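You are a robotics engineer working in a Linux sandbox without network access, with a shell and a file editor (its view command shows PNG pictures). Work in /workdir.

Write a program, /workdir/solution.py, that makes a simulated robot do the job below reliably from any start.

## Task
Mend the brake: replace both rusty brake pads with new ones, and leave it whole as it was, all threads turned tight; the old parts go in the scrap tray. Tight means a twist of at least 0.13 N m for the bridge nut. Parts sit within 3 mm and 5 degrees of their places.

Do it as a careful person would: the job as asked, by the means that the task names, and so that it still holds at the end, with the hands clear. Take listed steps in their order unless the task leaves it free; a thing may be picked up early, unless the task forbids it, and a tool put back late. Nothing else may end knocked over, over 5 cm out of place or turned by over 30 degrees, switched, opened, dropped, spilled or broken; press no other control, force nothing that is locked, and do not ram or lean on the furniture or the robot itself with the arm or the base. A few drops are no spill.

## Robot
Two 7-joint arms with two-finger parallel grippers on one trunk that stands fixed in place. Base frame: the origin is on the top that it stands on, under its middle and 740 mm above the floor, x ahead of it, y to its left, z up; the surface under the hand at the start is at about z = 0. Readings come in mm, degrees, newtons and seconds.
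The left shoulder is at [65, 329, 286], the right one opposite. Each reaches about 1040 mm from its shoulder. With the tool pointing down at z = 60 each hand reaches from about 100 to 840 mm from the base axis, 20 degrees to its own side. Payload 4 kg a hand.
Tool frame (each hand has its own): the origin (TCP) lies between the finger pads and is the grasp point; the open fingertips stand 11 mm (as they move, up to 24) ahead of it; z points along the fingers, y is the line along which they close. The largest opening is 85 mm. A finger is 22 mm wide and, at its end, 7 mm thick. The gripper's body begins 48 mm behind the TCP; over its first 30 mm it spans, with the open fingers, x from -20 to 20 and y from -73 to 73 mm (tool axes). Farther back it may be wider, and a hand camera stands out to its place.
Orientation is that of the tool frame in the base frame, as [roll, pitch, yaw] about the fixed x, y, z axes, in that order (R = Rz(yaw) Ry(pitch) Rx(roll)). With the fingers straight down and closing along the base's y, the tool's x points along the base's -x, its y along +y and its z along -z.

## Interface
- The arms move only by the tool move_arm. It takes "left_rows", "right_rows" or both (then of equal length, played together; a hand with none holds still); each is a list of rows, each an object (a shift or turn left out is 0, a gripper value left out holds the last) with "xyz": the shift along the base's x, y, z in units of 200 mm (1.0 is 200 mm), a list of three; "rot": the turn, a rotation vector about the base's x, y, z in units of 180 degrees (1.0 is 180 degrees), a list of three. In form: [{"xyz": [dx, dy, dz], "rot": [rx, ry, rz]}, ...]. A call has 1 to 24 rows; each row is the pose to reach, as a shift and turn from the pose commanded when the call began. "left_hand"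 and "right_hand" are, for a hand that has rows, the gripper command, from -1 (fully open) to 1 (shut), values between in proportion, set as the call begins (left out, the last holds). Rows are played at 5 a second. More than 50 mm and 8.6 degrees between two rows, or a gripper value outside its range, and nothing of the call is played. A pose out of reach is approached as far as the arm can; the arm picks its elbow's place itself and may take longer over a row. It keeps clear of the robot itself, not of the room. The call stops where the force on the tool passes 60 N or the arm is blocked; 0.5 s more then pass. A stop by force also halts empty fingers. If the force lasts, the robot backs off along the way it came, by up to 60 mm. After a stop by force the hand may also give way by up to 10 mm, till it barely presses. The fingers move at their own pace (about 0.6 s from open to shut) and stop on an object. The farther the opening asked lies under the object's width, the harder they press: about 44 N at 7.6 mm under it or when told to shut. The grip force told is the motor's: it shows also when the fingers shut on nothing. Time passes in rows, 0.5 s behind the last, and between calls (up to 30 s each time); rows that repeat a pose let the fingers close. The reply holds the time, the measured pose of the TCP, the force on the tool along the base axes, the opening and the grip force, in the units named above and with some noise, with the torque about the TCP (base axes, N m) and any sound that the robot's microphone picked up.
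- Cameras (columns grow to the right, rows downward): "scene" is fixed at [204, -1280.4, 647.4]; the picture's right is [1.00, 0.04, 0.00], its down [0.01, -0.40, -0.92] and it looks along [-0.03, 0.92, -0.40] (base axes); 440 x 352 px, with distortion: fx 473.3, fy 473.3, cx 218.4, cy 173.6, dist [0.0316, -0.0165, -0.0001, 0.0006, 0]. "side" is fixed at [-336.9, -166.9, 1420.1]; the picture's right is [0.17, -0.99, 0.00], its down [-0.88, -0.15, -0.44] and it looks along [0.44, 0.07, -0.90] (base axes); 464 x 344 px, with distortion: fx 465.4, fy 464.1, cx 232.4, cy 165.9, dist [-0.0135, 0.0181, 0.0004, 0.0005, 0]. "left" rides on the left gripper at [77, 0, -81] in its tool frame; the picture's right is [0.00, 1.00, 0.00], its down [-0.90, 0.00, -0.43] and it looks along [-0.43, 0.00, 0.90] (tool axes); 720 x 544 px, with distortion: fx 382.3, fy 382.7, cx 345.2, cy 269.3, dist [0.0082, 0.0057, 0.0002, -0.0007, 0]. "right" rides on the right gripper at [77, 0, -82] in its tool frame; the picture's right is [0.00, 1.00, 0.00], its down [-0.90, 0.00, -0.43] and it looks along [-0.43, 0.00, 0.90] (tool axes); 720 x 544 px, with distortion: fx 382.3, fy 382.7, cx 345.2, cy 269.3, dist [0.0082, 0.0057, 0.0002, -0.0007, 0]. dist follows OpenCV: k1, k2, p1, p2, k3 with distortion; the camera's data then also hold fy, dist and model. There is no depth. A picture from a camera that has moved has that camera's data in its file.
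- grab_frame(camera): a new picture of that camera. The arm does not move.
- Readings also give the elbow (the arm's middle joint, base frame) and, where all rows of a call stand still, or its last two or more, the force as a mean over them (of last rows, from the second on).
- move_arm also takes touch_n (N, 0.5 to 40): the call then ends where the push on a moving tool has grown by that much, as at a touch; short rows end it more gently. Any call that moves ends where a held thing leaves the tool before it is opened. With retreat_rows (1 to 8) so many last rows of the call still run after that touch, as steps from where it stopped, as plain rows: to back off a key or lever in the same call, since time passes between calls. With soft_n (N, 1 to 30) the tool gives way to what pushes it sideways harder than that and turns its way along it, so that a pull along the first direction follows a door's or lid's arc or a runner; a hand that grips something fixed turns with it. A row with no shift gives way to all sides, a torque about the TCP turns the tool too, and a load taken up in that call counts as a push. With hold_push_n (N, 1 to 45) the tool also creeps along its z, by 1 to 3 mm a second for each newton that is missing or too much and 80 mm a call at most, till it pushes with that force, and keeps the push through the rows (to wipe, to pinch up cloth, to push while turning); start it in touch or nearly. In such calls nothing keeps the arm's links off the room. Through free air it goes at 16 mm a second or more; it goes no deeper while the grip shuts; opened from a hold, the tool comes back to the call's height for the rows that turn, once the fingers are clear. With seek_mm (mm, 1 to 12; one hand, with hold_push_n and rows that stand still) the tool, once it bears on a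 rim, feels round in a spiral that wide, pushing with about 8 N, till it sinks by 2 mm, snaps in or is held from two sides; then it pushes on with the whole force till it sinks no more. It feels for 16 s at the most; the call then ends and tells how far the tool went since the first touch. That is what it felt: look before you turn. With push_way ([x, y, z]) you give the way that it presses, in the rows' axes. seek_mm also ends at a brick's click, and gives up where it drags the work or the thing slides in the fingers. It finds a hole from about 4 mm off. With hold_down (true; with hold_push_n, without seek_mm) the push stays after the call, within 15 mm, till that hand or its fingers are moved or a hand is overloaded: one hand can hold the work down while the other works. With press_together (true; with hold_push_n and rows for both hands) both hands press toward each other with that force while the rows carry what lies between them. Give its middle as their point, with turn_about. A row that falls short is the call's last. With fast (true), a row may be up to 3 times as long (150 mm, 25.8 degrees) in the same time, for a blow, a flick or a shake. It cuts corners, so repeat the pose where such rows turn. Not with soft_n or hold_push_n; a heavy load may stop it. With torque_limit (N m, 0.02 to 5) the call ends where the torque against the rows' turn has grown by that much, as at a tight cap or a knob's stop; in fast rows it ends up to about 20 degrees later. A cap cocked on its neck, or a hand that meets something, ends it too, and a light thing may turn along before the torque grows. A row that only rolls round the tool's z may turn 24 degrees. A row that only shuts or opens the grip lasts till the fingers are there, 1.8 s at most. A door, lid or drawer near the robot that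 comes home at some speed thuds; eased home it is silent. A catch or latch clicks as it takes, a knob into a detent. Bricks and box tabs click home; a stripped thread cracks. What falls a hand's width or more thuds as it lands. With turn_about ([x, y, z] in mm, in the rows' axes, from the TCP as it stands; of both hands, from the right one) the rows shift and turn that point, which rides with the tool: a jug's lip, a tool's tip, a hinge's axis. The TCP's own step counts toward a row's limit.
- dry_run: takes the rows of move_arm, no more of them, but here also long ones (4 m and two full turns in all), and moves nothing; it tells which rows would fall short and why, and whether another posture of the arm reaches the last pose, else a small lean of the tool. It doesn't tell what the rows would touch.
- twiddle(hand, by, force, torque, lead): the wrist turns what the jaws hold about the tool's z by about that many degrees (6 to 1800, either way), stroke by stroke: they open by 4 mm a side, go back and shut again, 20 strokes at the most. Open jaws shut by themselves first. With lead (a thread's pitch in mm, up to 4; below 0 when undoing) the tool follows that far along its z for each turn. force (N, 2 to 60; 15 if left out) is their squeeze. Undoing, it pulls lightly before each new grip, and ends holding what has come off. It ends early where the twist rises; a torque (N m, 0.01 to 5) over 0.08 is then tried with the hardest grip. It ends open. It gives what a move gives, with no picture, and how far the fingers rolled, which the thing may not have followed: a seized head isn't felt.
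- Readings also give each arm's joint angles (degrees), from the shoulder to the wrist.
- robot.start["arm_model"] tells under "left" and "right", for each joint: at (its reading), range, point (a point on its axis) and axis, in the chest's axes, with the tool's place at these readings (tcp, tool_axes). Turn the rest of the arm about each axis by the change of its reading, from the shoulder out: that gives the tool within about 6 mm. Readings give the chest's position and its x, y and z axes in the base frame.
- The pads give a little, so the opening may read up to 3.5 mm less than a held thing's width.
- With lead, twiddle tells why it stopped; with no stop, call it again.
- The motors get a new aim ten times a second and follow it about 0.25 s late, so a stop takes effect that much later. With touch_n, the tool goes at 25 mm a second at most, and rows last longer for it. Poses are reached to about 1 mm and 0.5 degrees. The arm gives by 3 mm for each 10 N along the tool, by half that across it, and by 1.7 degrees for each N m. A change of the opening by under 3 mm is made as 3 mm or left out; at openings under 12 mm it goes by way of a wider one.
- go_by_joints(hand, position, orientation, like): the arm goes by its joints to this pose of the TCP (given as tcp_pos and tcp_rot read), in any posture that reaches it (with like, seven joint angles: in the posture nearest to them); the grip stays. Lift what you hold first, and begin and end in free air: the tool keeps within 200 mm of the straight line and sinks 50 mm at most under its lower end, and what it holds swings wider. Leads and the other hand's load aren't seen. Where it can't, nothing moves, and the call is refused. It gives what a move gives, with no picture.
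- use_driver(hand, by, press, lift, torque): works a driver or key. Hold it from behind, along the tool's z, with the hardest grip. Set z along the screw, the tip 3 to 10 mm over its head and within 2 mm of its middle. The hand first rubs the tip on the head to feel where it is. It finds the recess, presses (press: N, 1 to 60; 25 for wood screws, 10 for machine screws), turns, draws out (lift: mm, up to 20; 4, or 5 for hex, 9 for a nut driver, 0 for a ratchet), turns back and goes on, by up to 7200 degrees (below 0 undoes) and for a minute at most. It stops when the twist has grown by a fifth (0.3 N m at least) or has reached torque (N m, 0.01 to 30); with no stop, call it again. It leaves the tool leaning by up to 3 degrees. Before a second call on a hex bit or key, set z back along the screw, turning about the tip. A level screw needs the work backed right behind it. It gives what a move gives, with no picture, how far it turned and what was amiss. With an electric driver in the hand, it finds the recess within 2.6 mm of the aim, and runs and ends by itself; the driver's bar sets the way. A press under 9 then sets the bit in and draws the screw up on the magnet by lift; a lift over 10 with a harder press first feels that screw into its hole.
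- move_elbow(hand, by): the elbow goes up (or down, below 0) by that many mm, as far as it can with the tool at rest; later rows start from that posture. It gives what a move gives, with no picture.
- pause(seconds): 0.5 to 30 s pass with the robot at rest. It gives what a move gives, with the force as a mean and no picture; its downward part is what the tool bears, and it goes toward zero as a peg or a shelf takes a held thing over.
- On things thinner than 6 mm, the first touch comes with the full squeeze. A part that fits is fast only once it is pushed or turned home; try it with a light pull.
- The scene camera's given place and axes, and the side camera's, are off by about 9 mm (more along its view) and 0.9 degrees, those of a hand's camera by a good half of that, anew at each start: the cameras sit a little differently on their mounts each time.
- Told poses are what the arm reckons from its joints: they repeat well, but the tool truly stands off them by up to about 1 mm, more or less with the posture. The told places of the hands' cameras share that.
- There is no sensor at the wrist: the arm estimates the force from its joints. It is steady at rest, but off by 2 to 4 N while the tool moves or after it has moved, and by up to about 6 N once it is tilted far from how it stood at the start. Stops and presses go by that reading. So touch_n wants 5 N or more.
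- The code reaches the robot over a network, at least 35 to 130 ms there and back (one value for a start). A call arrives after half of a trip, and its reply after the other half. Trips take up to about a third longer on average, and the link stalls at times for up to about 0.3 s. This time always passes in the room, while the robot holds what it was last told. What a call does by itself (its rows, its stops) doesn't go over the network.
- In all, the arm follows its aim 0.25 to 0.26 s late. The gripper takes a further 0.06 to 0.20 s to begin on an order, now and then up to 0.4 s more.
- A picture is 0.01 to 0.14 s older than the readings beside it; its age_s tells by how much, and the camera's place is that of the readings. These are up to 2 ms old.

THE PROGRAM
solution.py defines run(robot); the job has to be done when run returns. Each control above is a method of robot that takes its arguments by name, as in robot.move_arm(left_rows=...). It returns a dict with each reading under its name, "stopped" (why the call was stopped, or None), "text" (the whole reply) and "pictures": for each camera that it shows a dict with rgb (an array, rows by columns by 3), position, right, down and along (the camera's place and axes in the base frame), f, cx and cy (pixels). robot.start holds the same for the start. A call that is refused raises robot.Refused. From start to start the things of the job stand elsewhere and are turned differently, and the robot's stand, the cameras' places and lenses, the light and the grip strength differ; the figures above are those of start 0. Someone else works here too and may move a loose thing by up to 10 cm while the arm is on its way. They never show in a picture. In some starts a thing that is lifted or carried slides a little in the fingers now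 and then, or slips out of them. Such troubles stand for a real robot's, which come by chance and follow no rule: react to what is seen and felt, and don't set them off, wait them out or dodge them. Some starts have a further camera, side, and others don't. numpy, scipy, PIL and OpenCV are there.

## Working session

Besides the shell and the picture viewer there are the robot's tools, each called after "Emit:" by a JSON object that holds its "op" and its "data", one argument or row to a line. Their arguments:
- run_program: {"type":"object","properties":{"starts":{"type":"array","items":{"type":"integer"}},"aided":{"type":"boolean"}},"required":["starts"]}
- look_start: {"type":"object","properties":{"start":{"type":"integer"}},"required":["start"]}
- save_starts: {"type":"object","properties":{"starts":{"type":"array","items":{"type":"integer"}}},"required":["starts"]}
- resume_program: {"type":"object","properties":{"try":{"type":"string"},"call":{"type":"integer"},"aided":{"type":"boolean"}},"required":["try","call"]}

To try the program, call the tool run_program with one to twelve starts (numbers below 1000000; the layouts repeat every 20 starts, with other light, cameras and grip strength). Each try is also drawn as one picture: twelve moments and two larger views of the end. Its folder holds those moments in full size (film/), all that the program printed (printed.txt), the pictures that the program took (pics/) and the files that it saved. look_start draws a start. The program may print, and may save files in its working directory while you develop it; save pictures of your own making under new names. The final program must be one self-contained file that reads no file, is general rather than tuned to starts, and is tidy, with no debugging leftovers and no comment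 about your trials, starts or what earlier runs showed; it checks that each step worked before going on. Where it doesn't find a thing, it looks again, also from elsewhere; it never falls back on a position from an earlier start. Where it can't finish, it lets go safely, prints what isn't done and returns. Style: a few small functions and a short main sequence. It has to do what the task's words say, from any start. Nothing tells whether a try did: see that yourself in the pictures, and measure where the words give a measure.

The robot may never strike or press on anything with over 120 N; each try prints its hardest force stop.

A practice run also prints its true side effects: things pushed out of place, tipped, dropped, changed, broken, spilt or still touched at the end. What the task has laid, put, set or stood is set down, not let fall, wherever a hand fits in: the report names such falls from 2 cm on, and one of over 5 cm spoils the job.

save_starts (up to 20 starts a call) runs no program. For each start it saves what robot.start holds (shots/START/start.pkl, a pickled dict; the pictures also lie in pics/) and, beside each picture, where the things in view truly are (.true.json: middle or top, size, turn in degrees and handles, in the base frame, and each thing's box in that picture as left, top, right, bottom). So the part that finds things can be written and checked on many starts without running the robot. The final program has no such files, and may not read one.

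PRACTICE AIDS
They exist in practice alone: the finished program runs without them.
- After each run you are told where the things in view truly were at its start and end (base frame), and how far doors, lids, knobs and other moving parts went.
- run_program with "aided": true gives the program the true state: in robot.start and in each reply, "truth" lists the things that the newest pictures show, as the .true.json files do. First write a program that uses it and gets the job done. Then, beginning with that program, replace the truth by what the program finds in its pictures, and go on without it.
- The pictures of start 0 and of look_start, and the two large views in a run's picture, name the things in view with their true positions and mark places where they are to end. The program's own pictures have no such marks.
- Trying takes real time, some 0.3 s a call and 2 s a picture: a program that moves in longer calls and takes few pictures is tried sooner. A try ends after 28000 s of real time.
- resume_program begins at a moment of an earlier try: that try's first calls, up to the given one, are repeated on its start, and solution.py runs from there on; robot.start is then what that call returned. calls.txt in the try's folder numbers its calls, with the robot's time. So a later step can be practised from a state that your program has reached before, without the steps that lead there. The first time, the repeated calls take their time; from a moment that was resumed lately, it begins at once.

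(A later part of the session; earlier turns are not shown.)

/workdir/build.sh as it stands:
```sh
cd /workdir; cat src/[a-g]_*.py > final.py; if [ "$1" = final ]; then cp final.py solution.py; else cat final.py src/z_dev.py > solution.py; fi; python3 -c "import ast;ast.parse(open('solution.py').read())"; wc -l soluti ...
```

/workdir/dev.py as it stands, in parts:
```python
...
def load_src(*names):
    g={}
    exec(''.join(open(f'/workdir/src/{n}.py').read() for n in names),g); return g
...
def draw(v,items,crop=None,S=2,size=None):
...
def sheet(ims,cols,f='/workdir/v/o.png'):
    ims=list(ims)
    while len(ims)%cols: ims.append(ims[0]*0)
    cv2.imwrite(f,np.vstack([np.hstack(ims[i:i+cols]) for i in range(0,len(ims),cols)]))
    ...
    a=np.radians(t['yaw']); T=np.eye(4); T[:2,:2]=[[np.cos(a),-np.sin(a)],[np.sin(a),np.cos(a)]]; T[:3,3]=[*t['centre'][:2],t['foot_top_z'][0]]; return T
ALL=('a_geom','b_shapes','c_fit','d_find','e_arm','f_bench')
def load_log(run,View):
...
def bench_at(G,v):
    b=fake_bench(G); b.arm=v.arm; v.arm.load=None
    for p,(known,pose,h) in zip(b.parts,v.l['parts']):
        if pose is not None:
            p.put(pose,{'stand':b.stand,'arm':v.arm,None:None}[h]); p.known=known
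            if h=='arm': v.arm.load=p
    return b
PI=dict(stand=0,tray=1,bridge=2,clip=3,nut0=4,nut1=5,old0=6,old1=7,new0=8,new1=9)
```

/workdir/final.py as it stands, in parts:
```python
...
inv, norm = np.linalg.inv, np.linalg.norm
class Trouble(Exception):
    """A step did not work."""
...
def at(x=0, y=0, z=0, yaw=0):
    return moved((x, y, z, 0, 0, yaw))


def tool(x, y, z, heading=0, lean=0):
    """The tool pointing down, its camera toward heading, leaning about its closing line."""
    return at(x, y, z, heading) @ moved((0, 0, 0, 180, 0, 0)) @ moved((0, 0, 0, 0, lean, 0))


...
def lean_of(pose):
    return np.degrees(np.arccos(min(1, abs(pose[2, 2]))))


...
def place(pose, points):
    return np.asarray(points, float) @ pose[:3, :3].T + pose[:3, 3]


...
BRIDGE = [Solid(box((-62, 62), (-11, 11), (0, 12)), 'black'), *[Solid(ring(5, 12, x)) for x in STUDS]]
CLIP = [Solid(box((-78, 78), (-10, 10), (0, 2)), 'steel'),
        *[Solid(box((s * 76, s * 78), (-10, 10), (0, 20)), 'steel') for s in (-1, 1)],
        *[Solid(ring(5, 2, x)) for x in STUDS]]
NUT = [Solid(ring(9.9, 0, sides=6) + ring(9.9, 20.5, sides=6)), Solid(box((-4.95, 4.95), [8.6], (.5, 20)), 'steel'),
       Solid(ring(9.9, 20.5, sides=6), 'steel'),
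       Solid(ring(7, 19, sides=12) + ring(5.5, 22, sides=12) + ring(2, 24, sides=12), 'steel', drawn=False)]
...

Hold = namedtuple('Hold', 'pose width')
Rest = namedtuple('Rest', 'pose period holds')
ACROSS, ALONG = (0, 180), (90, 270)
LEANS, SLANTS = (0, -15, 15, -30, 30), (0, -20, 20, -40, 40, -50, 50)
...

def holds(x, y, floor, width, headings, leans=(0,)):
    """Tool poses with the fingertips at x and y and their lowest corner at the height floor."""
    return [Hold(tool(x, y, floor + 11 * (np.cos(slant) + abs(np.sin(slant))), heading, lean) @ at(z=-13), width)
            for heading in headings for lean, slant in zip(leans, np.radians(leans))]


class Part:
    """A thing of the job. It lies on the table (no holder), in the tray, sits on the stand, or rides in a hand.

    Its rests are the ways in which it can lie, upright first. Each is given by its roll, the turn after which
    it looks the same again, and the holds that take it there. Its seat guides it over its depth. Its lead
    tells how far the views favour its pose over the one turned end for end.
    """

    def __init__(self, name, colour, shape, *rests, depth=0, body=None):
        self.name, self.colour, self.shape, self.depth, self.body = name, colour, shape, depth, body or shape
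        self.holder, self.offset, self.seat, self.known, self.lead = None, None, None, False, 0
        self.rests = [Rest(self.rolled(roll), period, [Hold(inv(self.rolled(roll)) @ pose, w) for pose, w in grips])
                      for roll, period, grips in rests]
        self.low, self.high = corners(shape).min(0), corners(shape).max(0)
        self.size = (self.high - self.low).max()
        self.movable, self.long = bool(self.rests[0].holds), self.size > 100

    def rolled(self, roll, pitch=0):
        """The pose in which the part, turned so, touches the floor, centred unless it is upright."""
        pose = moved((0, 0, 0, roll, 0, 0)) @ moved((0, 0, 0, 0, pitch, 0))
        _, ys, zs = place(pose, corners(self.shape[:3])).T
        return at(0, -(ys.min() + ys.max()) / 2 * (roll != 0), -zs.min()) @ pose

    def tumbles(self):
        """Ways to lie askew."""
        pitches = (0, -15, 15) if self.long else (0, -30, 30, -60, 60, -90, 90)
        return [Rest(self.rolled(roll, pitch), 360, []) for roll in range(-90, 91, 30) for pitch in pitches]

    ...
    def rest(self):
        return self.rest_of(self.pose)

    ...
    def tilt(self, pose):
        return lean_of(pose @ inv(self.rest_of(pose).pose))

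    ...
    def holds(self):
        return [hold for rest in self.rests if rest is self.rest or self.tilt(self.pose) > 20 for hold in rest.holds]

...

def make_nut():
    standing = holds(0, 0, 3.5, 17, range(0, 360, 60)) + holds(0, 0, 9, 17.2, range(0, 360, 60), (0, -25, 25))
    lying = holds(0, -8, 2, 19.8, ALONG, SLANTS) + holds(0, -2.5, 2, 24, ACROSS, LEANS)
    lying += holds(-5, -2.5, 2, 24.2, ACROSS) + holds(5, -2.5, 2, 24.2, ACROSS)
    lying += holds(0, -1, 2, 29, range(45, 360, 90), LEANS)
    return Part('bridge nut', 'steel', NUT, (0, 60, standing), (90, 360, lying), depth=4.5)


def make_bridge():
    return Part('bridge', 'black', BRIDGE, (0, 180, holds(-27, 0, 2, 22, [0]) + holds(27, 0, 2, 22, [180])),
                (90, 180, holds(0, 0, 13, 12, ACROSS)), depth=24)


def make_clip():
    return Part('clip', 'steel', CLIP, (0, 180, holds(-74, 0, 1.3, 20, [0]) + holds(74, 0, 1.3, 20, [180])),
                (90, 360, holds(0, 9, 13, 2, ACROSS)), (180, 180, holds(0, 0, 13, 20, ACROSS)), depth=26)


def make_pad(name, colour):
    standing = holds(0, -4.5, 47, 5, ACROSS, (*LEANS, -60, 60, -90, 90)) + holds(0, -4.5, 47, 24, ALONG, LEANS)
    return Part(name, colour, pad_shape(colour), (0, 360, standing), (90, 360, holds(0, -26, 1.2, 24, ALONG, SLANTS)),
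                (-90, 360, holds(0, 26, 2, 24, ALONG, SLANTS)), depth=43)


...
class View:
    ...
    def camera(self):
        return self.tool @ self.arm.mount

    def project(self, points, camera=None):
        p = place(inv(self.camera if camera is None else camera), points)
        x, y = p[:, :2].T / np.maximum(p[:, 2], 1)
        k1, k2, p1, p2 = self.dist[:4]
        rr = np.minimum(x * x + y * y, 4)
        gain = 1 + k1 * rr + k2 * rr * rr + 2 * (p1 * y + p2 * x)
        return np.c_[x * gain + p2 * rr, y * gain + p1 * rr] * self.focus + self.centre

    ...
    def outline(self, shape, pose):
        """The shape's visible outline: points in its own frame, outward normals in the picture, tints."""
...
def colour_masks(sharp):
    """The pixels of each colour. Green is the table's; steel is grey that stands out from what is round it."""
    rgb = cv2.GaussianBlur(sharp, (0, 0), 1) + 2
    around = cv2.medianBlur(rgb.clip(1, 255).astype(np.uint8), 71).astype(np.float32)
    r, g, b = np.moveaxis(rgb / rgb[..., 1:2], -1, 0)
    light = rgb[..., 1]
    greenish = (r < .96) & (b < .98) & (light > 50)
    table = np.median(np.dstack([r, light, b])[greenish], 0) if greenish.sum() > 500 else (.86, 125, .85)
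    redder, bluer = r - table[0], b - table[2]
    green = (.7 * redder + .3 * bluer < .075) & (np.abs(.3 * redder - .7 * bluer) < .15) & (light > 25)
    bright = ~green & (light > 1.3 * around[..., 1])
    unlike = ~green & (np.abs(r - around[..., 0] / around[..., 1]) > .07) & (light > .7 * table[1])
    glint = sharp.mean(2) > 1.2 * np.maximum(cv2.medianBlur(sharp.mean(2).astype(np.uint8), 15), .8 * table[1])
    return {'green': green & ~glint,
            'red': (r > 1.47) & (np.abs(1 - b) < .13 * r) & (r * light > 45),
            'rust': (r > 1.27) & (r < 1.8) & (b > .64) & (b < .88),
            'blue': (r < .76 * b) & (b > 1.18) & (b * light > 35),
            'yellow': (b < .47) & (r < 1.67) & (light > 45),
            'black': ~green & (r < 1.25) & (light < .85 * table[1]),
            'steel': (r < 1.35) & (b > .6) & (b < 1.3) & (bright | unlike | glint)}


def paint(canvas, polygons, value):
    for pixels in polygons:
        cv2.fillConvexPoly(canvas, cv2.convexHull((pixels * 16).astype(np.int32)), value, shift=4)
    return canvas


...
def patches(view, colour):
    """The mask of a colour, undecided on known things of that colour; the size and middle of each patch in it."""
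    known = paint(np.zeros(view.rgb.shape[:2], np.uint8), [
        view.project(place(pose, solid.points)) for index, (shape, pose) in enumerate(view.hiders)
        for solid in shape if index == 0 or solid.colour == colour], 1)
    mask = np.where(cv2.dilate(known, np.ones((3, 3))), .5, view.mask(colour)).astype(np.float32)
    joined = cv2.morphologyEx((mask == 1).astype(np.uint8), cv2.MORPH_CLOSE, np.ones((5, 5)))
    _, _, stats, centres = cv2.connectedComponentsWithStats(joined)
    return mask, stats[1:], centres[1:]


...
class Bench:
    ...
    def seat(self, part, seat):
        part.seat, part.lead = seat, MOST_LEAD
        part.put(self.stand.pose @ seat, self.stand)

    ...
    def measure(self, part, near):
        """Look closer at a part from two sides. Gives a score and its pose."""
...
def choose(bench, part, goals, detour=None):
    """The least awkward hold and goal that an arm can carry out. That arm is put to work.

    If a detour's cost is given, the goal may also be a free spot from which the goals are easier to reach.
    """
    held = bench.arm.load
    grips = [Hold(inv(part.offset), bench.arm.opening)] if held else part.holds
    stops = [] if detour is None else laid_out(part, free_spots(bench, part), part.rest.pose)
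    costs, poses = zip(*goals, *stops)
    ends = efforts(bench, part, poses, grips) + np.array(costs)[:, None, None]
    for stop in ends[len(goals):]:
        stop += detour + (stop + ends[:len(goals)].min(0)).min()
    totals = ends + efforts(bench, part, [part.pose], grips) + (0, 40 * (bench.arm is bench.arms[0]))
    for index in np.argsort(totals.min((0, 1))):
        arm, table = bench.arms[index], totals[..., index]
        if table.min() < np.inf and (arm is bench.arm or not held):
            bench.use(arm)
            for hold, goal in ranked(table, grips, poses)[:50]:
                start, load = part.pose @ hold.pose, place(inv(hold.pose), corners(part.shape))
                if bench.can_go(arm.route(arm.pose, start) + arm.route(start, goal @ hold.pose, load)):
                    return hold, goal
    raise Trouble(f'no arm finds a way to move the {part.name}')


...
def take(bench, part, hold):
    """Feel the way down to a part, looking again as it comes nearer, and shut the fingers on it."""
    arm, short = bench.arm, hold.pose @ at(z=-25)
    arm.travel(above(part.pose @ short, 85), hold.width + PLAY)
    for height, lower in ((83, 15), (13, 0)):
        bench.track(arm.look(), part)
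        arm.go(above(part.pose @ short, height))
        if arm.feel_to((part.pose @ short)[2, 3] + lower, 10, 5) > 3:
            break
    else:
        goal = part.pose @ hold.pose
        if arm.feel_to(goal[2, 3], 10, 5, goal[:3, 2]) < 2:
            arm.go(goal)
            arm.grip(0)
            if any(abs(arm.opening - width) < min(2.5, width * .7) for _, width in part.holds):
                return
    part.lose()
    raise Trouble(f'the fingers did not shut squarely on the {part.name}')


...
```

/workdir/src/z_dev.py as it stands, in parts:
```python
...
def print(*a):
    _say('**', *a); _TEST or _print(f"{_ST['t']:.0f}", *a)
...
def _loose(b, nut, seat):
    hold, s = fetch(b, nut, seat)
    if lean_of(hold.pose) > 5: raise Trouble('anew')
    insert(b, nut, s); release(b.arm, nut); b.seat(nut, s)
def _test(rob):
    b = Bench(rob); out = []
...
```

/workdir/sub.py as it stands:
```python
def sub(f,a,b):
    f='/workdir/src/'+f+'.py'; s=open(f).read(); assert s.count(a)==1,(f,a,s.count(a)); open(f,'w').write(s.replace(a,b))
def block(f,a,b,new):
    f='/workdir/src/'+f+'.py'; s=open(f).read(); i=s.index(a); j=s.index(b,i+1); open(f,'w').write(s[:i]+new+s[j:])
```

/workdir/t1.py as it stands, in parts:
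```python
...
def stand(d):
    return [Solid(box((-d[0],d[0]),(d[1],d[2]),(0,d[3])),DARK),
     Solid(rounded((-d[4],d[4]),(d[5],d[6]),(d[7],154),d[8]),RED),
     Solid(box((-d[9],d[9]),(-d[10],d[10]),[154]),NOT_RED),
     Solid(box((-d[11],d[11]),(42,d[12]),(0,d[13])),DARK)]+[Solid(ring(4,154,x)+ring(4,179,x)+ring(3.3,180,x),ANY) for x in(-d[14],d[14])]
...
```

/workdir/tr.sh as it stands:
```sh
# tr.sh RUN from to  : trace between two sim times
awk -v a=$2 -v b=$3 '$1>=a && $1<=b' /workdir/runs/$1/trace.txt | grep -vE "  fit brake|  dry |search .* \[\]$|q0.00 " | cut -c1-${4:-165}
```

```bash
cd /workdir; sh tr.sh 021_start4 456 630 | grep -v "search" | cut -c1-150 | head -50; echo; sh tr.sh 021_start12 640 710 | cut -c1-150| head -30; echo;  sh tr.sh 021_start7 686 830 | grep -v search | cut -c1-150| head -40
```

```text
456 #269 measure bridge 0.00 tilt 0 [-363 -116    0] err [-340.3  174.5 -156.7] 45.0
456 #269 ===== mount bridge cpu 34
462 #274 choose left bridge w12 rest1>1 lean 22>40 twist -97 17 [173 -90  10] [-150  238    8] cpu 34
466 #276   fit bridge z145 q0.30 lead 0.05 err [  59.4 -190.4 -150.1] rest1
466 #276 ** the bridge does not lie as it did
489 #291 measure bridge 0.49 tilt 0 [244 -85  11] err [ 117.3 -230.  -151. ] rest1
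496 #298 measure bridge 0.92 tilt 69 [173 -86  12] err [  62.4 -187.6 -147.9] 67.4
504 #305 measure bridge 0.50 tilt 0 [246 -79   0] err [ 116.7 -229.7 -156. ] -23.7
518 #315 measure bridge 0.53 tilt 0 [  0   1 154] err [-0.7  1.1 -2. ] 0.1
530 #322 measure bridge 0.62 tilt 70 [173 -75  23] err [  69.6 -180.2 -136.8] 66.6
543 #331 measure bridge 0.00 tilt 0 [-267   82    0] err [-132.5  247.3 -156. ] 45.0
550 #340 measure bridge 0.00 tilt 0 [-43 -62   0] err [ -75.9  -13.4 -156.7] 45.0
558 #346 measure bridge 0.00 tilt 0 [ 67 365   1] err [ 303.9  211.2 -155.7] 45.0
564 #355 measure bridge 0.00 tilt 0 [ -40 -112    0] err [-109.1  -50.6 -156. ] 45.0
581 #370 measure bridge 0.50 tilt 0 [-252   74   11] err [-123.3  234.7 -151. ] rest1
590 #381 measure bridge 0.00 tilt 0 [-362 -115    0] err [-339.   174.2 -156.2] 45.0
594 #384 ** no arm finds a way to move the bridge
600 #390 ** no arm finds a way to move the bridge
605 #396 ** no arm finds a way to move the bridge
611 #402 ** no arm finds a way to move the bridge
616 #408 ** no arm finds a way to move the bridge
622 #414 ** no arm finds a way to move the bridge
627 #420 ** no arm finds a way to move the bridge

640 #414   fit bridge z76 q0.68 lead 0.40 err [-0.5  1.1 -0.1] 0.2 TILT 180
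640 #414 ===== park clip cpu 27
647 #419 choose left clip w20 rest0>0 lean 0>0 twist -24 -84 [  0   0 154] [-280  180    0] cpu 27
660 #429   took clip 19.9 [1.  1.3 0.4]
664 #432   load clip q0.88 [-0.6  0.4 -0.   0.1  0.   0.2] err [ 0.2  1.5 -0. ] 0.5
666 #433 INJECTED DROP clip [-121   77  235]
667 #434   !! heard: thud
668 #435 ** the clip was dropped for the test
679 #443   search clip at [-200  128  400] [(1.88, '[-1.4  0.2  0.3] 0.4'), (1.82, '[-0.6  0.3 -1.5] rest2')]
683 #449 measure clip 1.88 tilt 0 [-173  102    0] err [-0.8  0.7  0. ] 0.5
683 #449 ===== mount clip cpu 31
683 #449 ** no arm finds a way to move the clip
690 #453 ** no arm finds a way to move the clip
693 #456 ** no arm finds a way to move the clip
695 #459 ** no arm finds a way to move the clip
697 #462 ** no arm finds a way to move the clip
700 #465 ** no arm finds a way to move the clip
702 #468 ** no arm finds a way to move the clip
704 #471 ** no arm finds a way to move the clip

686 #416   fit bridge z76 q0.73 lead 0.40 err [0.8 0.1 0.1] -0.5
686 #416 ===== park clip cpu 29
719 #432 calibrated right [ 78.25   2.37 -87.37 -19.68 -19.99  88.23] err [ 0.1 -0.4  0. ] -0.6
719 #433 choose right clip w20 rest0>0 lean 0>0 twist 23 44 [  0   0 154] [-70 240   0] cpu 30
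733 #443   took clip 20.0 [ 0.1  0.9 -0.5]
736 #446   load clip q0.81 [-0.1 -0.5 -0.1 -0.1 -0.3  0.2] err [ 0.6 -1.1  0.6] -0.5
738 #447 INJECTED DROP clip [-48 160 235]
739 #448   !! heard: thud
740 #449 ** the clip was dropped for the test
756 #463 measure clip 1.37 tilt 82 [-63 214  15] err [-1.8  0.2  3.9] rest2 TILT 90
756 #463 ===== mount clip cpu 38
762 #466 ** no arm finds a way to move the clip
770 #472 ** no arm finds a way to move the clip
779 #478 ** no arm finds a way to move the clip
788 #484 ** no arm finds a way to move the clip
797 #490 ** no arm finds a way to move the clip
805 #496 ** no arm finds a way to move the clip
813 #502 ** no arm finds a way to move the clip
822 #508 ** no arm finds a way to move the clip
```

```bash
cd /workdir && cat t21.py; sh tr.sh 021_start4 308 456 | grep -E "INJ|measure|!!|search" | cut -c1-150 | head -24; python3 - <<'E'
from dev import *
G=load_src(*ALL); L,V=load_log('021_start4',G['View'])
print([(l['n'],round(l['t'])) for l in L['views'] if 330<l['t']<520])
E
```

```text
from dev import *
G=load_src(*ALL); ims=[]
for a in sys.argv[1:]:
    run,ns=a.split(':')
    L,V=load_log(run,G['View']); N=[l['n'] for l in L['views']]
    for n in ns.split(','):
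        n=max(k for k in N if k<=int(n)); v=V[n]; im=cv2.resize(np.ascontiguousarray(v.raw[...,::-1]),(600,453),interpolation=cv2.INTER_AREA)
        cv2.putText(im,f"{run} {n} z{v.tool[2,3]:.0f}",(3,14),0,.45,(0,255,255),1); ims.append(im)
sheet(ims,2)
331 #154 INJECTED DROP bridge [  0   0 236]
343 #164   search bridge at [  0   0 400] [(0.92, '[ -77.7   -5.8 -156.1] -0.2'), (0.87, '[ 309.8  210.5 -156.4] -23.6')]
348 #170 measure bridge 0.00 tilt 0 [-50 -58   0] err [ -77.7   -5.8 -156.1] 45.0
354 #176 measure bridge 0.00 tilt 0 [ 72 369   0] err [ 309.8  210.5 -156.4] 45.0
357 #179   search bridge at [ 92  53 400] [(1.11, '[ 509.3  -87.3 -150.5] rest1'), (1.01, '[ 507.  -131.5 -155.8] 57.6')]
362 #186 measure bridge 0.00 tilt 0 [424 299   1] err [ 509.3  -87.3 -155.5] 45.0
374 #194 measure bridge 0.00 tilt 0 [453 266   1] err [ 507.  -131.5 -155.8] 45.0
377 #197   search bridge at [-170   80  401] [(1.05, '[-122.8  235.4 -151. ] rest1')]
380 #203 measure bridge 0.00 tilt 0 [-252   81    0] err [-122.8  235.4 -156. ] 45.0
384 #206   search bridge at [  0   1 400] [(0.94, '[ 302.6  210.8 -150.9] rest1'), (0.94, '[ -78.4   -6.  -156. ] -0.1')]
387 #209   search bridge at [  0 219 401] [(1.1, '[-2.7 -0.2 -1.9] -0.0'), (0.94, '[-0.6  1.9  4. ] rest1')]
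392 #215 measure bridge 0.63 tilt 0 [  0   1 154] err [-0.6  1.1 -2. ] 0.2
398 #221 measure bridge 0.00 tilt 0 [ -39 -108    0] err [-104.8  -48.6 -156. ] 45.0
402 #224   search bridge at [ 31  39 400] [(0.71, '[ 105.8 -213.7 -155.3] -23.9'), (0.71, '[ 113.3 -231.6 -156.1] -26.6')]
406 #231 measure bridge 0.92 tilt 22 [173 -90  10] err [  59.4 -190.4 -150.1] rest1
418 #238 measure bridge 0.50 tilt 0 [ 240 -115   11] err [  89.4 -255.6 -151. ] rest1
434 #246 measure bridge 0.64 tilt 72 [171 -83  18] err [  63.  -184.4 -142.5] 65.8
441 #249   search bridge at [-250  220  401] [(0.74, '[-335.2  115.  -155.5] 45.6'), (0.56, '[-143.5  256.3 -150.9] rest1')]
445 #252   search bridge at [-100 -129  401] [(0.82, '[-125.8  139.2 -150.9] rest1'), (0.76, '[-340.3  174.5 -151.7] rest1')]
449 #258 measure bridge 0.00 tilt 0 [-186   10    0] err [-125.8  139.2 -155.9] 45.0
456 #269 measure bridge 0.00 tilt 0 [-363 -116    0] err [-340.3  174.5 -156.7] 45.0
[(164, 343), (167, 346), (170, 348), (173, 351), (176, 354), (179, 357), (183, 360), (186, 362), (190, 368), (194, 374), (197, 377), (200, 379), (203, 380), (206, 384), (209, 387), (212, 391), (215, 392), (218, 397), (221, 398), (224, 402), (227, 404), (231, 406), (234, 412), (238, 418), (242, 428), (246, 434), (249, 441), (252, 445), (255, 447), (258, 449), (261, 452), (269, 456), (272, 459), (276, 466), (284, 485), (287, 488), (291, 489), (294, 494), (298, 496), (301, 502), (305, 504), (309, 511), (312, 516), (315, 518)]
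```

```bash
cd /workdir && python3 t21.py 021_start4:164,212,227,231
```

```text
(no output)
```

View /workdir/v/o.png

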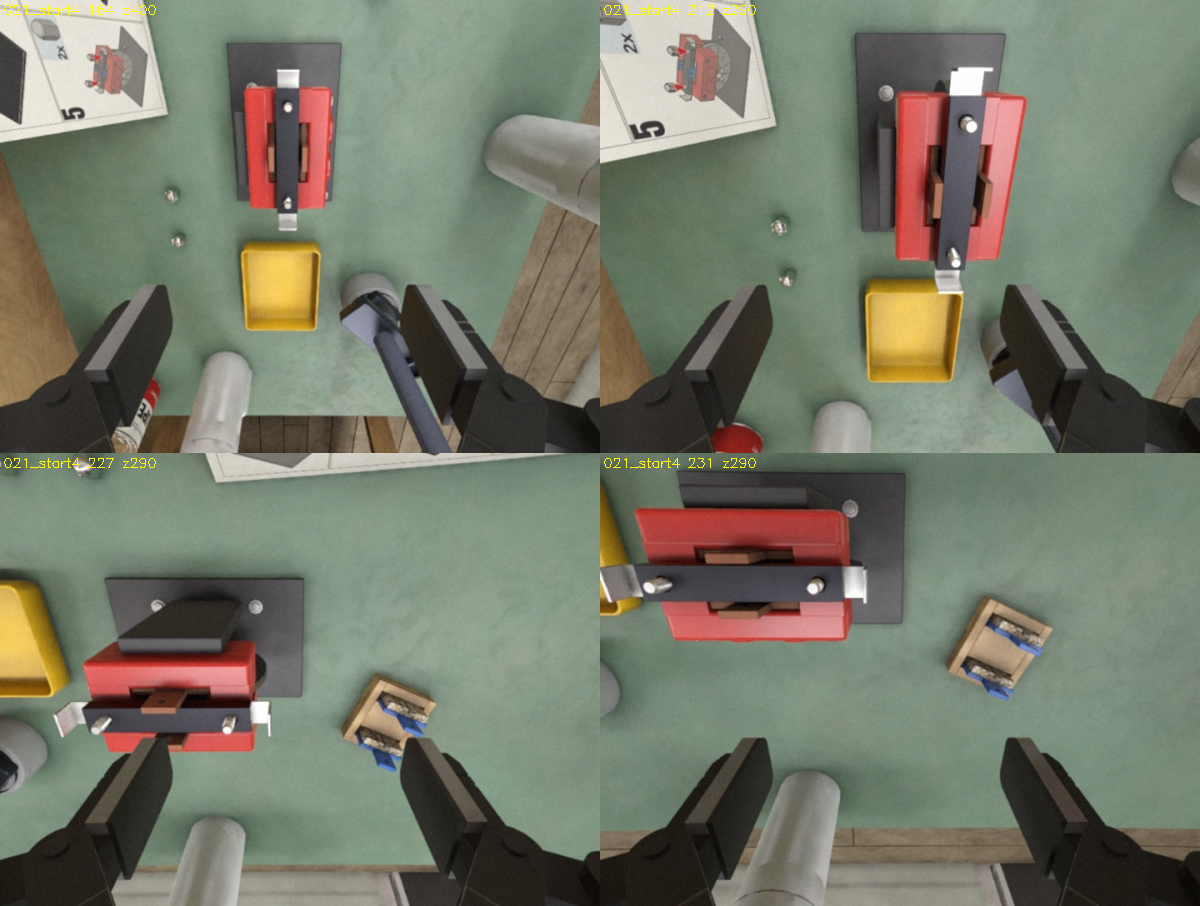

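```bash
cd /workdir && cat > t22.py <<'E'
# t22.py RUN:n1:n2:part:x:y  replay measure on two views
from dev import *
G=load_src(*ALL); ims=[]; inv=np.linalg.inv
for a in sys.argv[1:]:
    run,n1,n2,k,x,y=a.split(':'); L,V=load_log(run,G['View']); vs=[V[int(n1)],V[int(n2)]]; vs[1].arm=vs[0].arm
    b=bench_at(G,vs[0]); part=b.parts[PI[k]]; it=iter(vs); b.look_down=lambda *a:next(it)
    s,p=b.measure(part,G['place'](b.stand.pose,(float(x),float(y),0)))
    print(a,round(s,2),'tilt',round(part.tilt(p)),(inv(b.stand.pose)@p)[:3,3],[round(G['cover'](v,part,p),2) for v in vs],[len(v.outline(part.shape,p)[0]) for v in vs])
    for v in vs: ims.append(draw(v,[(part.shape,p)],300,S=2))
    for v in vs: ims.append(cv2.resize(np.dstack([(G['patches'](v,part.colour)[0]*255).astype(np.uint8)]*3),(300,300)))
sheet(ims,4)
E
python3 t22.py 021_start4:227:231:bridge:173:-90 021_start4:212:215:bridge:0:0
```

```text
021_start4:227:231:bridge:173:-90 0.92 tilt 22 [172.75 -89.73   9.92] [np.float32(0.45), np.float32(0.41)] [81, 110]
021_start4:212:215:bridge:0:0 0.63 tilt 0 [  0.06   1.13 154.3 ] [np.float32(0.09), np.float32(0.08)] [161, 158]
```

View /workdir/v/o.png

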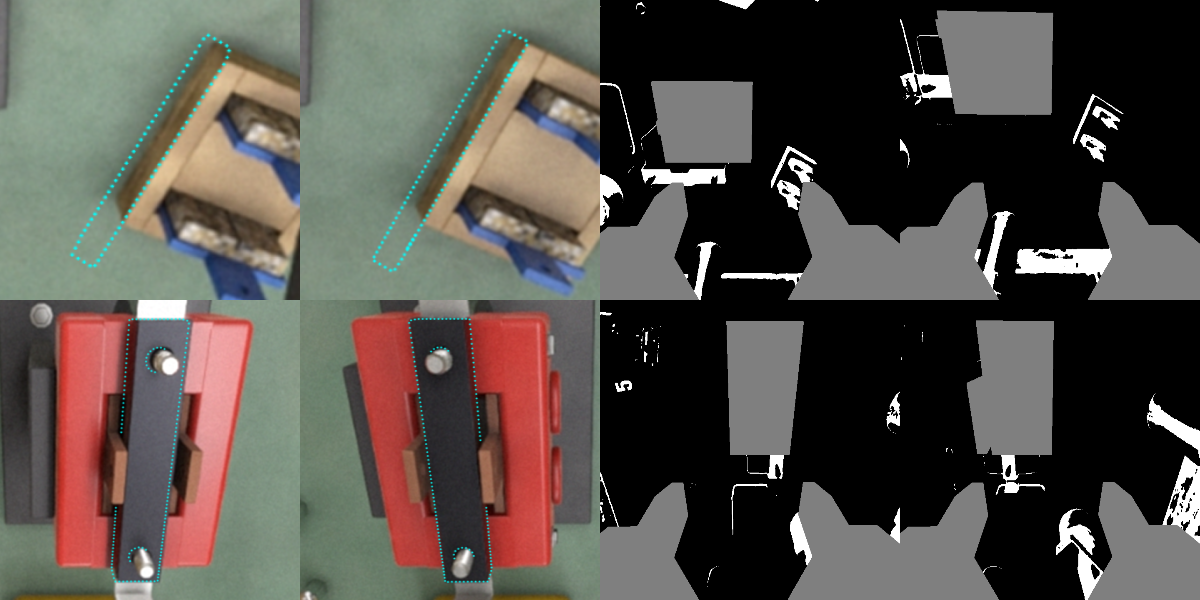

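```bash
cd /workdir && python3 - <<'E'
from sub import *
block('d_find', "    known = paint(np.zeros(view.rgb.shape[:2]", "    mask = np.where(", """    known, eye = np.zeros(view.rgb.shape[:2], np.uint8), view.camera[:3, 3]
    pieces = [(place(pose, solid.points), solid.colour == colour or index == 0)
              for index, (shape, pose) in enumerate(view.hiders) for solid in shape
              if index == 0 or solid.colour in (colour, 'red', 'black')]
    for points, alike in sorted(pieces, key=lambda piece: -norm(piece[0].mean(0) - eye)):
        paint(known, [view.project(points)], int(alike))
""")
sub('d_find', "'black': ~green & (r < 1.25) & (light", "'black': ~green & (r < 1.25) & (bluer > 0) & (light")
sub('b_shapes', "Hold = namedtuple('Hold', 'pose width')", "Hold = namedtuple('Hold', 'pose width spare', defaults=[False])")
block('b_shapes', "def holds(x, y", "class Part:", '''def holds(x, y, floor, width, headings, leans=(0,)):
    """Tool poses with the fingertips at x and y and their lowest corner at the height floor."""
    return [Hold(tool(x, y, floor + 11 * (np.cos(slant) + abs(np.sin(slant))), heading, lean) @ at(z=-13), width)
            for heading in headings for lean, slant in zip(leans, np.radians(leans))]


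def spare_holds(xs, *details):
    """Holds that get a part out of a tight place but are not fit for its seat."""
    return [hold._replace(spare=True) for x in xs for hold in holds(x, *details)]


''')
sub('b_shapes', """        self.rests = [Rest(self.rolled(roll), period, [Hold(inv(self.rolled(roll)) @ pose, w) for pose, w in grips])
                      for roll, period, grips in rests]
""", """        self.rolls = [rest[0] for rest in rests]
        self.rests = [Rest(pose, period, [hold._replace(pose=inv(pose) @ hold.pose) for hold in grips])
                      for pose, (_, period, grips) in zip(map(self.rolled, self.rolls), rests)]
""")
sub('b_shapes', """        return [Rest(self.rolled(roll, pitch), 360, []) for roll in range(-90, 91, 30) for pitch in pitches]""",
"""        rolls = range(min(self.rolls), max(self.rolls) + 1, 30)
        return [Rest(self.rolled(roll, pitch), 360, []) for roll in rolls for pitch in pitches]""")
block('b_shapes', "def make_nut():", "def make_pad(", '''def make_nut():
    flats = range(0, 360, 60)
    standing = holds(0, 0, 3.5, 17, flats) + spare_holds([0], 0, 9, 17, flats, (0, -25, 25))
    lying = holds(0, -8, 2, 19.8, ALONG, SLANTS) + holds(0, -2.5, 2, 24, ACROSS, LEANS)
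    lying += spare_holds((-5, 5), -2.5, 2, 24, ACROSS) + spare_holds([0], -1, 2, 29, range(45, 360, 90), LEANS)
    return Part('bridge nut', 'steel', NUT, (0, 60, standing), (90, 360, lying), depth=4.5)


def make_bridge():
    flat = holds(-27, 0, 2, 22, [0]) + holds(27, 0, 2, 22, [180]) + spare_holds((-50, 0, 50), 0, 2, 22, ACROSS, LEANS)
    on_edge = holds(0, 0, 13, 12, ACROSS) + spare_holds((-50, 0, 50), 0, 11, 12, ACROSS, LEANS)
    return Part('bridge', 'black', BRIDGE, (0, 180, flat), (90, 180, on_edge), depth=24)


def make_clip():
    flat = holds(-74, 0, 1.3, 20, [0]) + holds(74, 0, 1.3, 20, [180])
    flat += spare_holds((-74, 74), 0, 5, 20, ACROSS, LEANS) + spare_holds((-77, 77), 0, 5, 2, ALONG, LEANS)
    on_edge = holds(0, 9, 13, 2, ACROSS) + spare_holds((-30, 0, 30, -60, 60), 9, 11, 2, ACROSS, LEANS)
    arched = holds(0, 0, 13, 20, ACROSS) + spare_holds((-70, -35, 35, 70), 0, 11, 20, ACROSS, LEANS)
    return Part('clip', 'steel', CLIP, (0, 180, flat), (90, 360, on_edge), (180, 180, arched), depth=26)


''')
sub('g_job', """    for stop in ends[len(goals):]:
""", """    for end, pose in zip(ends, poses):
        end[[hold.spare for hold in grips]] += np.inf if pose[2, 3] > 100 else 60
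    for stop in ends[len(goals):]:
""")
sub('g_job', """            if any(abs(arm.opening - width) < min(2.5, width * .7) for _, width in part.holds):""",
"""            if any(abs(arm.opening - other.width) < min(2.5, other.width * .7) for other in part.holds):""")
sub('g_job', """    if lean_of(hold.pose) > 5:
        raise Trouble('the nut has to be taken anew, straight from above')
""", "")
sub('z_dev', """    if lean_of(hold.pose) > 5: raise Trouble('anew')
""", "")
E
python3 t22.py 021_start4:227:231:bridge:173:-90 021_start4:212:215:bridge:0:0; cat t18.py
```

```text
021_start4:227:231:bridge:173:-90 0 tilt 0 [173. -90.   0.] [np.float32(-0.02), np.float32(-0.02)] [105, 120]
021_start4:212:215:bridge:0:0 1.19 tilt 0 [  0.06   1.13 154.3 ] [np.float32(0.59), np.float32(0.7)] [161, 158]
from dev import *
import time,collections
G=load_src(*ALL); stats=collections.defaultdict(list)
for run in sys.argv[1:]:
    L,V=load_log(run,G['View'])
    for line in open(f'runs/{run}/trace.txt'):
        if '  fit ' not in line: continue
        n=int(line.split()[1][1:]); name=line.split('  fit ')[1].split(' z')[0]
        v=V[n]; b=bench_at(G,v); ps=[p for p in b.parts if p.name==name and p.known and p.holder is not v.arm]
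        if not ps: continue
        part=min(ps,key=lambda p:G['apart'](p.pose,v.tool))
        if part.holder is b.stand: continue
        calls=[]; S=b.search
        def search(*a): r=S(*a); calls.append(round(r[0][0],2) if r else None); return r
        b.search=search; before=part.pose; t=time.process_time(); res=''
        try: b.track(v,part)
        except G['Trouble'] as e: res=str(e)
        q,p=b.match(v,part,part.pose,(.1,.1,0,0,0,0)); c=G['cover'](v,part,part.pose)
        stats[name].append((q,c,len(calls),time.process_time()-t))
        if res or not part.upright and name=='bridge nut': print(run,n,name,f'z{v.tool[2,3]:.0f} q{q:.2f} c{c:.2f}',calls,res,f'lead {part.lead:.2f}',part.known,G['step_of'](np.linalg.inv(before)@part.pose).round(1))
for k,s in stats.items(): s=np.array(s); print(k,len(s),'q',np.percentile(s[:,0],[0,10,50]),'cover',np.percentile(s[:,1],[0,10,50]),'searches',s[:,2].sum(),'cpu',s[:,3].sum().round(1))
```

```bash
cd /workdir && python3 t18.py 016_start13 021_start7 021_start12 2>&1 | tail -12; sh build.sh
```

```text
016_start13 542 bridge nut z67 q0.00 c0.00 [np.float64(1.27)] the bridge nut does not lie as it did lead 0.05 False [ 0. -0.  0.  0.  0. -0.]
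016_start13 841 bridge nut z138 q0.35 c0.31 [np.float64(1.41)] the bridge nut does not lie as it did lead 0.05 False [ 0.  0.  0.  0. -0.  0.]
021_start7 220 bridge z66 q0.00 c0.00 [np.float64(1.32)] the bridge does not lie as it did lead 0.05 False [0. 0. 0. 0. 0. 0.]
brake 66 q [0.54 0.66 0.74] cover [0.28 0.38 0.57] searches 2.0 cpu 18.6
bridge nut 12 q [0.   0.36 0.65] cover [0.   0.34 0.7 ] searches 3.0 cpu 3.3
bridge 29 q [0.   0.67 0.81] cover [0.   0.9  0.93] searches 1.0 cpu 7.3
clip 3 q [0.87 0.87 0.87] cover [0. 0. 0.] searches 0.0 cpu 0.8
rusty pad 9 q [0.74 0.76 0.79] cover [0.57 0.62 0.68] searches 0.0 cpu 1.9
scrap tray 3 q [0.64 0.65 0.69] cover [0.06 0.12 0.37] searches 0.0 cpu 0.7
new pad 4 q [0.62 0.62 0.68] cover [0.87 0.88 0.91] searches 0.0 cpu 0.9
1543 solution.py
```

Emit:
{"op": "run_program", "data": {
  "starts": [4,12,7,15],
  "aided": true
}}

```text
start 4: the program ran to its end; ended at 2601 s after 1788 calls; force stops 0; side effects: bk spring was dropped, not set down; bk bridge was dropped, not set down; picture: runs/022_start4/film.png
truly, at the start (base frame, mm): new brake pad middle [381.0, -343.0, 42.0], turned -69.0 degrees; new brake pad middle [433.0, -323.0, 42.0], turned -69.0 degrees; pad retainer clip middle [318.0, -106.0, 164.0], turned -45.0 degrees; black caliper bridge middle [318.0, -106.0, 162.0], turned -45.0 degrees; bridge nut middle [285.0, -73.0, 180.0], turned -45.0 degrees; bridge nut middle [351.0, -139.0, 180.0], turned -45.0 degrees; rusty brake pad middle [310.0, -114.0, 145.0], turned -45.0 degrees; rusty brake pad middle [326.0, -98.0, 145.0], turned 135.0 degrees; scrap top [134.0, 92.0, 4.0], turned -45.0 degrees; brake stand middle [322.0, -102.0, 90.0], turned -45.0 degrees; slotted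 pad block middle [407.0, -333.0, 11.0], turned -69.0 degrees
truly, at the end (base frame, mm): new brake pad middle [381.0, -343.0, 42.0], turned -69.0 degrees; new brake pad middle [433.0, -323.0, 42.0], turned -69.0 degrees; pad retainer clip middle [457.0, -22.0, 10.0], turned 139.0 degrees; black caliper bridge middle [381.0, 169.0, 6.0], turned 135.0 degrees; bridge nut middle [376.0, 89.0, 12.0], turned 165.0 degrees; bridge nut middle [323.0, 140.0, 12.0], turned 45.0 degrees; rusty brake pad middle [309.0, -114.0, 145.0], turned -45.0 degrees; rusty brake pad middle [325.0, -98.0, 145.0], turned 135.0 degrees; scrap top [133.0, 90.0, 4.0], turned -44.0 degrees; brake stand middle [321.0, -102.0, 90.0], turned -45.0 degrees; slotted pad block middle [407.0, -333.0, 11.0], turned -69.0 degrees; scrap tray middle [133.0, 90.0, 18.0], turned -44.0 degrees
                ~~~~~~~~~~~~~~^^^^^^^^^^^^^^^^^
  File "solution.py", line 897, in look_down
    return self.chart(arm.look())
                      ~~~~~~~~^^
  File "solution.py", line 1455, in new
    r = old(*a, **k); after(r, *a, **k); return r
  File "solution.py", line 573, in look
    return View(self.robot.grab_frame(camera=self.side)['pictures'][self.side], self)
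                ~~~~~~~~~~~~~~~~~~~~~^^^^^^^^^^^^^^^^^^
  File "solution.py", line 1443, in f
    if _ST['t'] > 2600: raise SystemError('too long')
                        ^^^^^^^^^^^^^^^^^^^^^^^^^^^^^
SystemError: too long

start 12: the program ran to its end; ended at 475 s after 291 calls; force stops 0; side effects: none; picture: runs/022_start12/film.png
truly, at the start (base frame, mm): new brake pad middle [270.0, -241.0, 42.0], turned -104.0 degrees; new brake pad middle [325.0, -255.0, 42.0], turned -104.0 degrees; pad retainer clip middle [200.0, -50.0, 164.0], turned -90.0 degrees; black caliper bridge middle [200.0, -50.0, 162.0], turned -90.0 degrees; bridge nut middle [200.0, -3.0, 180.0], turned -90.0 degrees; bridge nut middle [200.0, -97.0, 180.0], turned -90.0 degrees; rusty brake pad middle [188.0, -50.0, 145.0], turned -90.0 degrees; rusty brake pad middle [212.0, -50.0, 145.0], turned 90.0 degrees; scrap top [210.0, 220.0, 4.0], turned -90.0 degrees; brake leaflet middle [504.0, -451.0, 133.0], turned -90.0 degrees; brake stand middle [205.0, -50.0, 90.0], turned -90.0 degrees; slotted pad block middle [298.0, -248.0, 11.0], turned -104.0 degrees; black spin-on filter middle [550.0, 370.0, 41.0], turned -90.0 degrees; scrap tray middle [210.0, 220.0, 18.0], turned -90.0 degrees
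truly, at the end (base frame, mm): 
park@297+40 mount@338+71 park@408+43 mount@451+24 FAIL

start 7: the program ran to its end; ended at 1205 s after 742 calls; force stops 0; side effects: bk bridge was dropped, not set down; bk spring was dropped, not set down; picture: runs/022_start7/film.png
truly, at the start (base frame, mm): new brake pad middle [110.0, -171.0, 42.0], turned -103.0 degrees; new brake pad middle [164.0, -184.0, 42.0], turned -103.0 degrees; pad retainer clip middle [200.0, 50.0, 164.0], turned -90.0 degrees; black caliper bridge middle [200.0, 50.0, 162.0], turned -90.0 degrees; bridge nut middle [200.0, 97.0, 180.0], turned -90.0 degrees; bridge nut middle [200.0, 3.0, 180.0], turned -90.0 degrees; rusty brake pad middle [188.0, 50.0, 145.0], turned -90.0 degrees; rusty brake pad middle [212.0, 50.0, 145.0], turned 90.0 degrees; scrap top [210.0, 320.0, 4.0], turned -90.0 degrees; brake stand middle [205.0, 50.0, 90.0], turned -90.0 degrees; black spin-on filter middle [550.0, 470.0, 41.0], turned -90.0 degrees; caliper paint can middle [530.0, 600.0, 63.0], turned -90.0 degrees; scrap tray middle [210.0, 320.0, 18.0], turned -90.0 degrees
truly, at the end (base frame, mm): new brake pad middle [110.0, -171.0, 42.0], turned -103.0 degrees; new brake pad middle [164.0, -184.0, 42.0], turned -103.0 degrees; pad retainer clip middle [473.0, 250.0, 10.0], turned -91.0 degrees; black caliper bridge middle [459.0, 58.0, 6.0], turned 90.0 degrees; bridge nut middle [396.0, 143.0, 12.0], turned 21.0 degrees; bridge nut middle [380.0, 197.0, 12.0], turned 106.0 degrees; rusty brake pad middle [188.0, 50.0, 145.0], turned -90.0 degrees; rusty brake pad middle [211.0, 50.0, 145.0], turned 90.0 degrees; scrap top [210.0, 320.0, 4.0], turned -90.0 degrees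; brake stand middle [204.0, 50.0, 90.0], turned -90.0 degrees
park@319+45 mount@364+109 park@473+96 mount@569+224 park@827+80 mount@907+102 park@1009+44 mount@1053+152 FAIL

start 15: the program ran to its end; ended at 1221 s after 909 calls; force stops 0; side effects: bk nut0 on the floor; picture: runs/022_start15/film.png
truly, at the start (base frame, mm): new brake pad middle [155.0, -284.0, 42.0], turned -88.0 degrees; new brake pad middle [211.0, -282.0, 42.0], turned -88.0 degrees; pad retainer clip middle [200.0, -50.0, 164.0], turned -90.0 degrees; black caliper bridge middle [200.0, -50.0, 162.0], turned -90.0 degrees; bridge nut middle [200.0, -3.0, 180.0], turned -90.0 degrees; bridge nut middle [200.0, -97.0, 180.0], turned -90.0 degrees; rusty brake pad middle [188.0, -50.0, 145.0], turned -90.0 degrees; rusty brake pad middle [212.0, -50.0, 145.0], turned 90.0 degrees; scrap top [210.0, 220.0, 4.0], turned -90.0 degrees; brake stand middle [205.0, -50.0, 90.0], turned -90.0 degrees; brake leaflet middle [442.0, -341.0, 133.0], turned -87.0 degrees; scrap tray middle [210.0, 220.0, 18.0], turned -90.0 degrees; slotted pad block middle [183.0, -283.0, 11.0], turned -88.0 degrees
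truly, at the end (base frame, mm): new brake pad middle [155.0, -284.0, 42.0], turned -88.0 degrees; new brake pad middle [211.0, -282.0, 42.0], turned -88.0 degrees; pad retainer clip middle [199.0, -51.0, 164.0], turned -90.0 degrees; black caliper bridge middle [257.0, 26.0, 19.0], turned -65.0 degrees; bridge nut middle [251.0, -195.0, -731.0], turned -43.0 degrees; bridge nut middle [371.0, 99.0, 12.0], turned 120.0 degrees; rusty brake pad middle [187.0, -51.0, 145.0], turned -90.0 degrees; rusty brake pad middle [210.0, -50.0, 145.0], turned 90.0 degrees; scrap top [210.0, 220.0, 4.0], turned -90.0 degrees; brake stand middle [204.0, -51.0, 90.0], turned -90.0 degrees
park@308+121 mount@429+792 FAIL
```

```bash
cd /workdir; F='\*\*|INJ|measure.* (0\.[89]|1\.)|choose|!!|=====' ; for s in "4 300 1500" "12 400 480" "7 1009 1210" "15 300 700"; do echo "--- $s"; sh tr.sh 022_start$s | grep -E "$F" | grep -v "dropped for the test" | cut -c1-135 | head -34; done
```

```text
--- 4 300 1500
307 #139 ===== park bridge cpu 6
313 #144 choose left bridge w22 rest0>0 lean 0>0 twist 16 -20 [  0   0 156] [-150  250    0] cpu 7
330 #156 INJECTED DROP bridge [  0   0 236]
347 #172 measure bridge 1.20 tilt 0 [  0   1 154] err [ 0.7  1.7 -2. ] -0.4
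418 #232 measure bridge 1.18 tilt 0 [  1   0 154] err [ 1.1  0.6 -2. ] -0.4
427 #238 measure bridge 1.20 tilt 19 [  1   3 163] err [1.4 1.6 6.5] -0.1
437 #243 choose left bridge w22 rest0>0 lean 19>0 twist 30 -20 [  1   3 163] [-150  250    0] cpu 29
452 #253 ** the fingers did not shut squarely on the bridge
466 #263 choose left bridge w22 rest0>0 lean 0>0 twist 16 -20 [  0   0 156] [-150  250    0] cpu 31
496 #284 ===== mount bridge cpu 33
501 #287 choose left bridge w22 rest0>0 lean 0>0 twist -21 16 [-150  250    0] [  0   0 156] cpu 34
517 #299 INJECTED DROP bridge [-150  250  151]
532 #315 measure bridge 1.63 tilt 0 [-167  265    0] err [ 0.4 -0.   0. ] -0.2 TILT 180
536 #318 choose left bridge w22 rest0>0 lean 0>0 twist 2 16 [-167  265    0] [  0   0 156] cpu 36
566 #342 ===== park bridge cpu 39
571 #347 choose left bridge w22 rest0>0 lean 0>0 twist 16 -19 [  0   0 156] [-150  240    0] cpu 39
590 #361 INJECTED DROP bridge [-50  79 235]
592 #362   !! heard: thud
606 #377 measure bridge 1.69 tilt 0 [-105  114    0] err [0.  0.5 0. ] -0.2
606 #377 ===== mount bridge cpu 42
610 #380 choose left bridge w22 rest0>0 lean 0>0 twist -134 16 [-105  114    0] [  0   0 156] cpu 43
630 #393 INJECTED DROP bridge [-105  114  151]
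652 #409 measure bridge 1.74 tilt 0 [-94 119   0] err [-0.1  0.1  0. ] -0.6
657 #412 choose left bridge w22 rest0>0 lean 0>0 twist -136 16 [-94 119   0] [  0   0 156] cpu 45
692 #437 ===== park bridge cpu 48
698 #442 choose left bridge w22 rest0>0 lean 0>0 twist 16 -19 [  0   0 156] [-150  240    0] cpu 49
726 #463 ===== park clip cpu 50
731 #468 choose left clip w20 rest0>0 lean 0>0 twist 18 -34 [  0   0 154] [-170  300    0] cpu 51
750 #482 INJECTED DROP clip [-22  38 235]
751 #483   !! heard: thud
767 #498 measure clip 1.36 tilt 0 [-58 105  10] err [ 0.1 -0.2  0. ] rest1 TILT 90
767 #498 ===== mount clip cpu 57
773 #503 choose left clip w2 rest1>1 lean 0>0 twist 26 -34 [-58 105  10] [-170  310   10] cpu 58
805 #528 choose left clip w2 rest1>1 lean 0>40 twist -29 -135 [-167  305   10] [-310  166    8] cpu 61
--- 12 400 480
408 #234 ===== park bridge cpu 15
416 #239 choose left bridge w22 rest0>0 lean 0>0 twist -21 -53 [  0   0 156] [-70 240   0] cpu 16
434 #253 INJECTED DROP bridge [-23  80 235]
436 #254   !! heard: thud
451 #269 measure bridge 1.75 tilt 0 [-34 103   0] 
451 #269 ===== mount bridge cpu 19
451 #269 ** no arm finds a way to move the bridge
457 #273 ** no arm finds a way to move the bridge
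460 #276 ** no arm finds a way to move the bridge
463 #279 ** no arm finds a way to move the bridge
466 #282 ** no arm finds a way to move the bridge
469 #285 ** no arm finds a way to move the bridge
472 #288 ** no arm finds a way to move the bridge
475 #291 ** no arm finds a way to move the bridge
--- 7 1009 1210
1009 #613 ===== park clip cpu 68
1015 #618 choose right clip w20 rest0>0 lean 0>0 twist 23 40 [  0   0 154] [-200  290    0] cpu 69
1034 #632 INJECTED DROP clip [-75 110 234]
1036 #633   !! heard: thud
1053 #648 measure clip 1.84 tilt 0 [-119  142    0] err [-0.7 -1.2  0. ] -0.5
1053 #648 ===== mount clip cpu 73
1058 #651 choose right clip w20 rest0>0 lean 0>0 twist -133 23 [-119  142    0] [  0   0 154] cpu 74
1076 #663 INJECTED DROP clip [-120  143  109]
1101 #679 measure clip 1.32 tilt 12 [-124  145   11] err [-1.7 -0.2 -1.5] rest1 TILT 90
1111 #684 choose right clip w2 rest1>1 lean 12>40 twist 35 18 [-124  145   11] [-200  276    8] cpu 82
1141 #705 ** the right arm did not get to [444. 249.  74.]
1158 #712 ** no arm finds a way to move the clip
1168 #718 ** no arm finds a way to move the clip
1177 #724 ** no arm finds a way to move the clip
1186 #730 ** no arm finds a way to move the clip
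1195 #736 ** no arm finds a way to move the clip
1205 #742 ** no arm finds a way to move the clip
--- 15 300 700
308 #143 ===== park bridge cpu 6
316 #148 choose left bridge w22 rest0>0 lean 0>0 twist -21 -58 [  0   0 156] [-120  240    0] cpu 7
335 #162 INJECTED DROP bridge [-60 120 235]
336 #163   !! heard: thud
338 #164   !! heard: thud, thud, thud
363 #182 measure bridge 0.91 tilt 0 [440 167  20] err [ 113.3 -516.2    1.1] rest1 TILT 90
429 #244 ===== mount bridge cpu 34
460 #261 choose right bridge w12 rest1>1 lean 0>40 twist 120 19 [442 162  20] [-147  229    8] cpu 36
464 #263 ** the bridge does not lie as it did
509 #299 measure bridge 0.80 tilt 0 [407 185  11] err [ 136.  -481.3   -8. ] rest1 TILT 90
561 #346 measure bridge 0.93 tilt 10 [ 41 -57  13] err [-120.7 -116.9   -5. ] rest1 TILT 90
594 #370 measure bridge 0.97 tilt 40 [264 173  30] err [ 112.1 -338.6   14.1] rest1 TILT 90
600 #376 measure bridge 0.84 tilt 14 [268 170  22] err [ 107.6 -341.9    2.9] rest1 TILT 90
668 #429 choose right bridge w12 rest1>1 lean 49>15 twist 108 49 [264 173  30] [-80 246  11] cpu 97
672 #431 ** the bridge does not lie as it did
```

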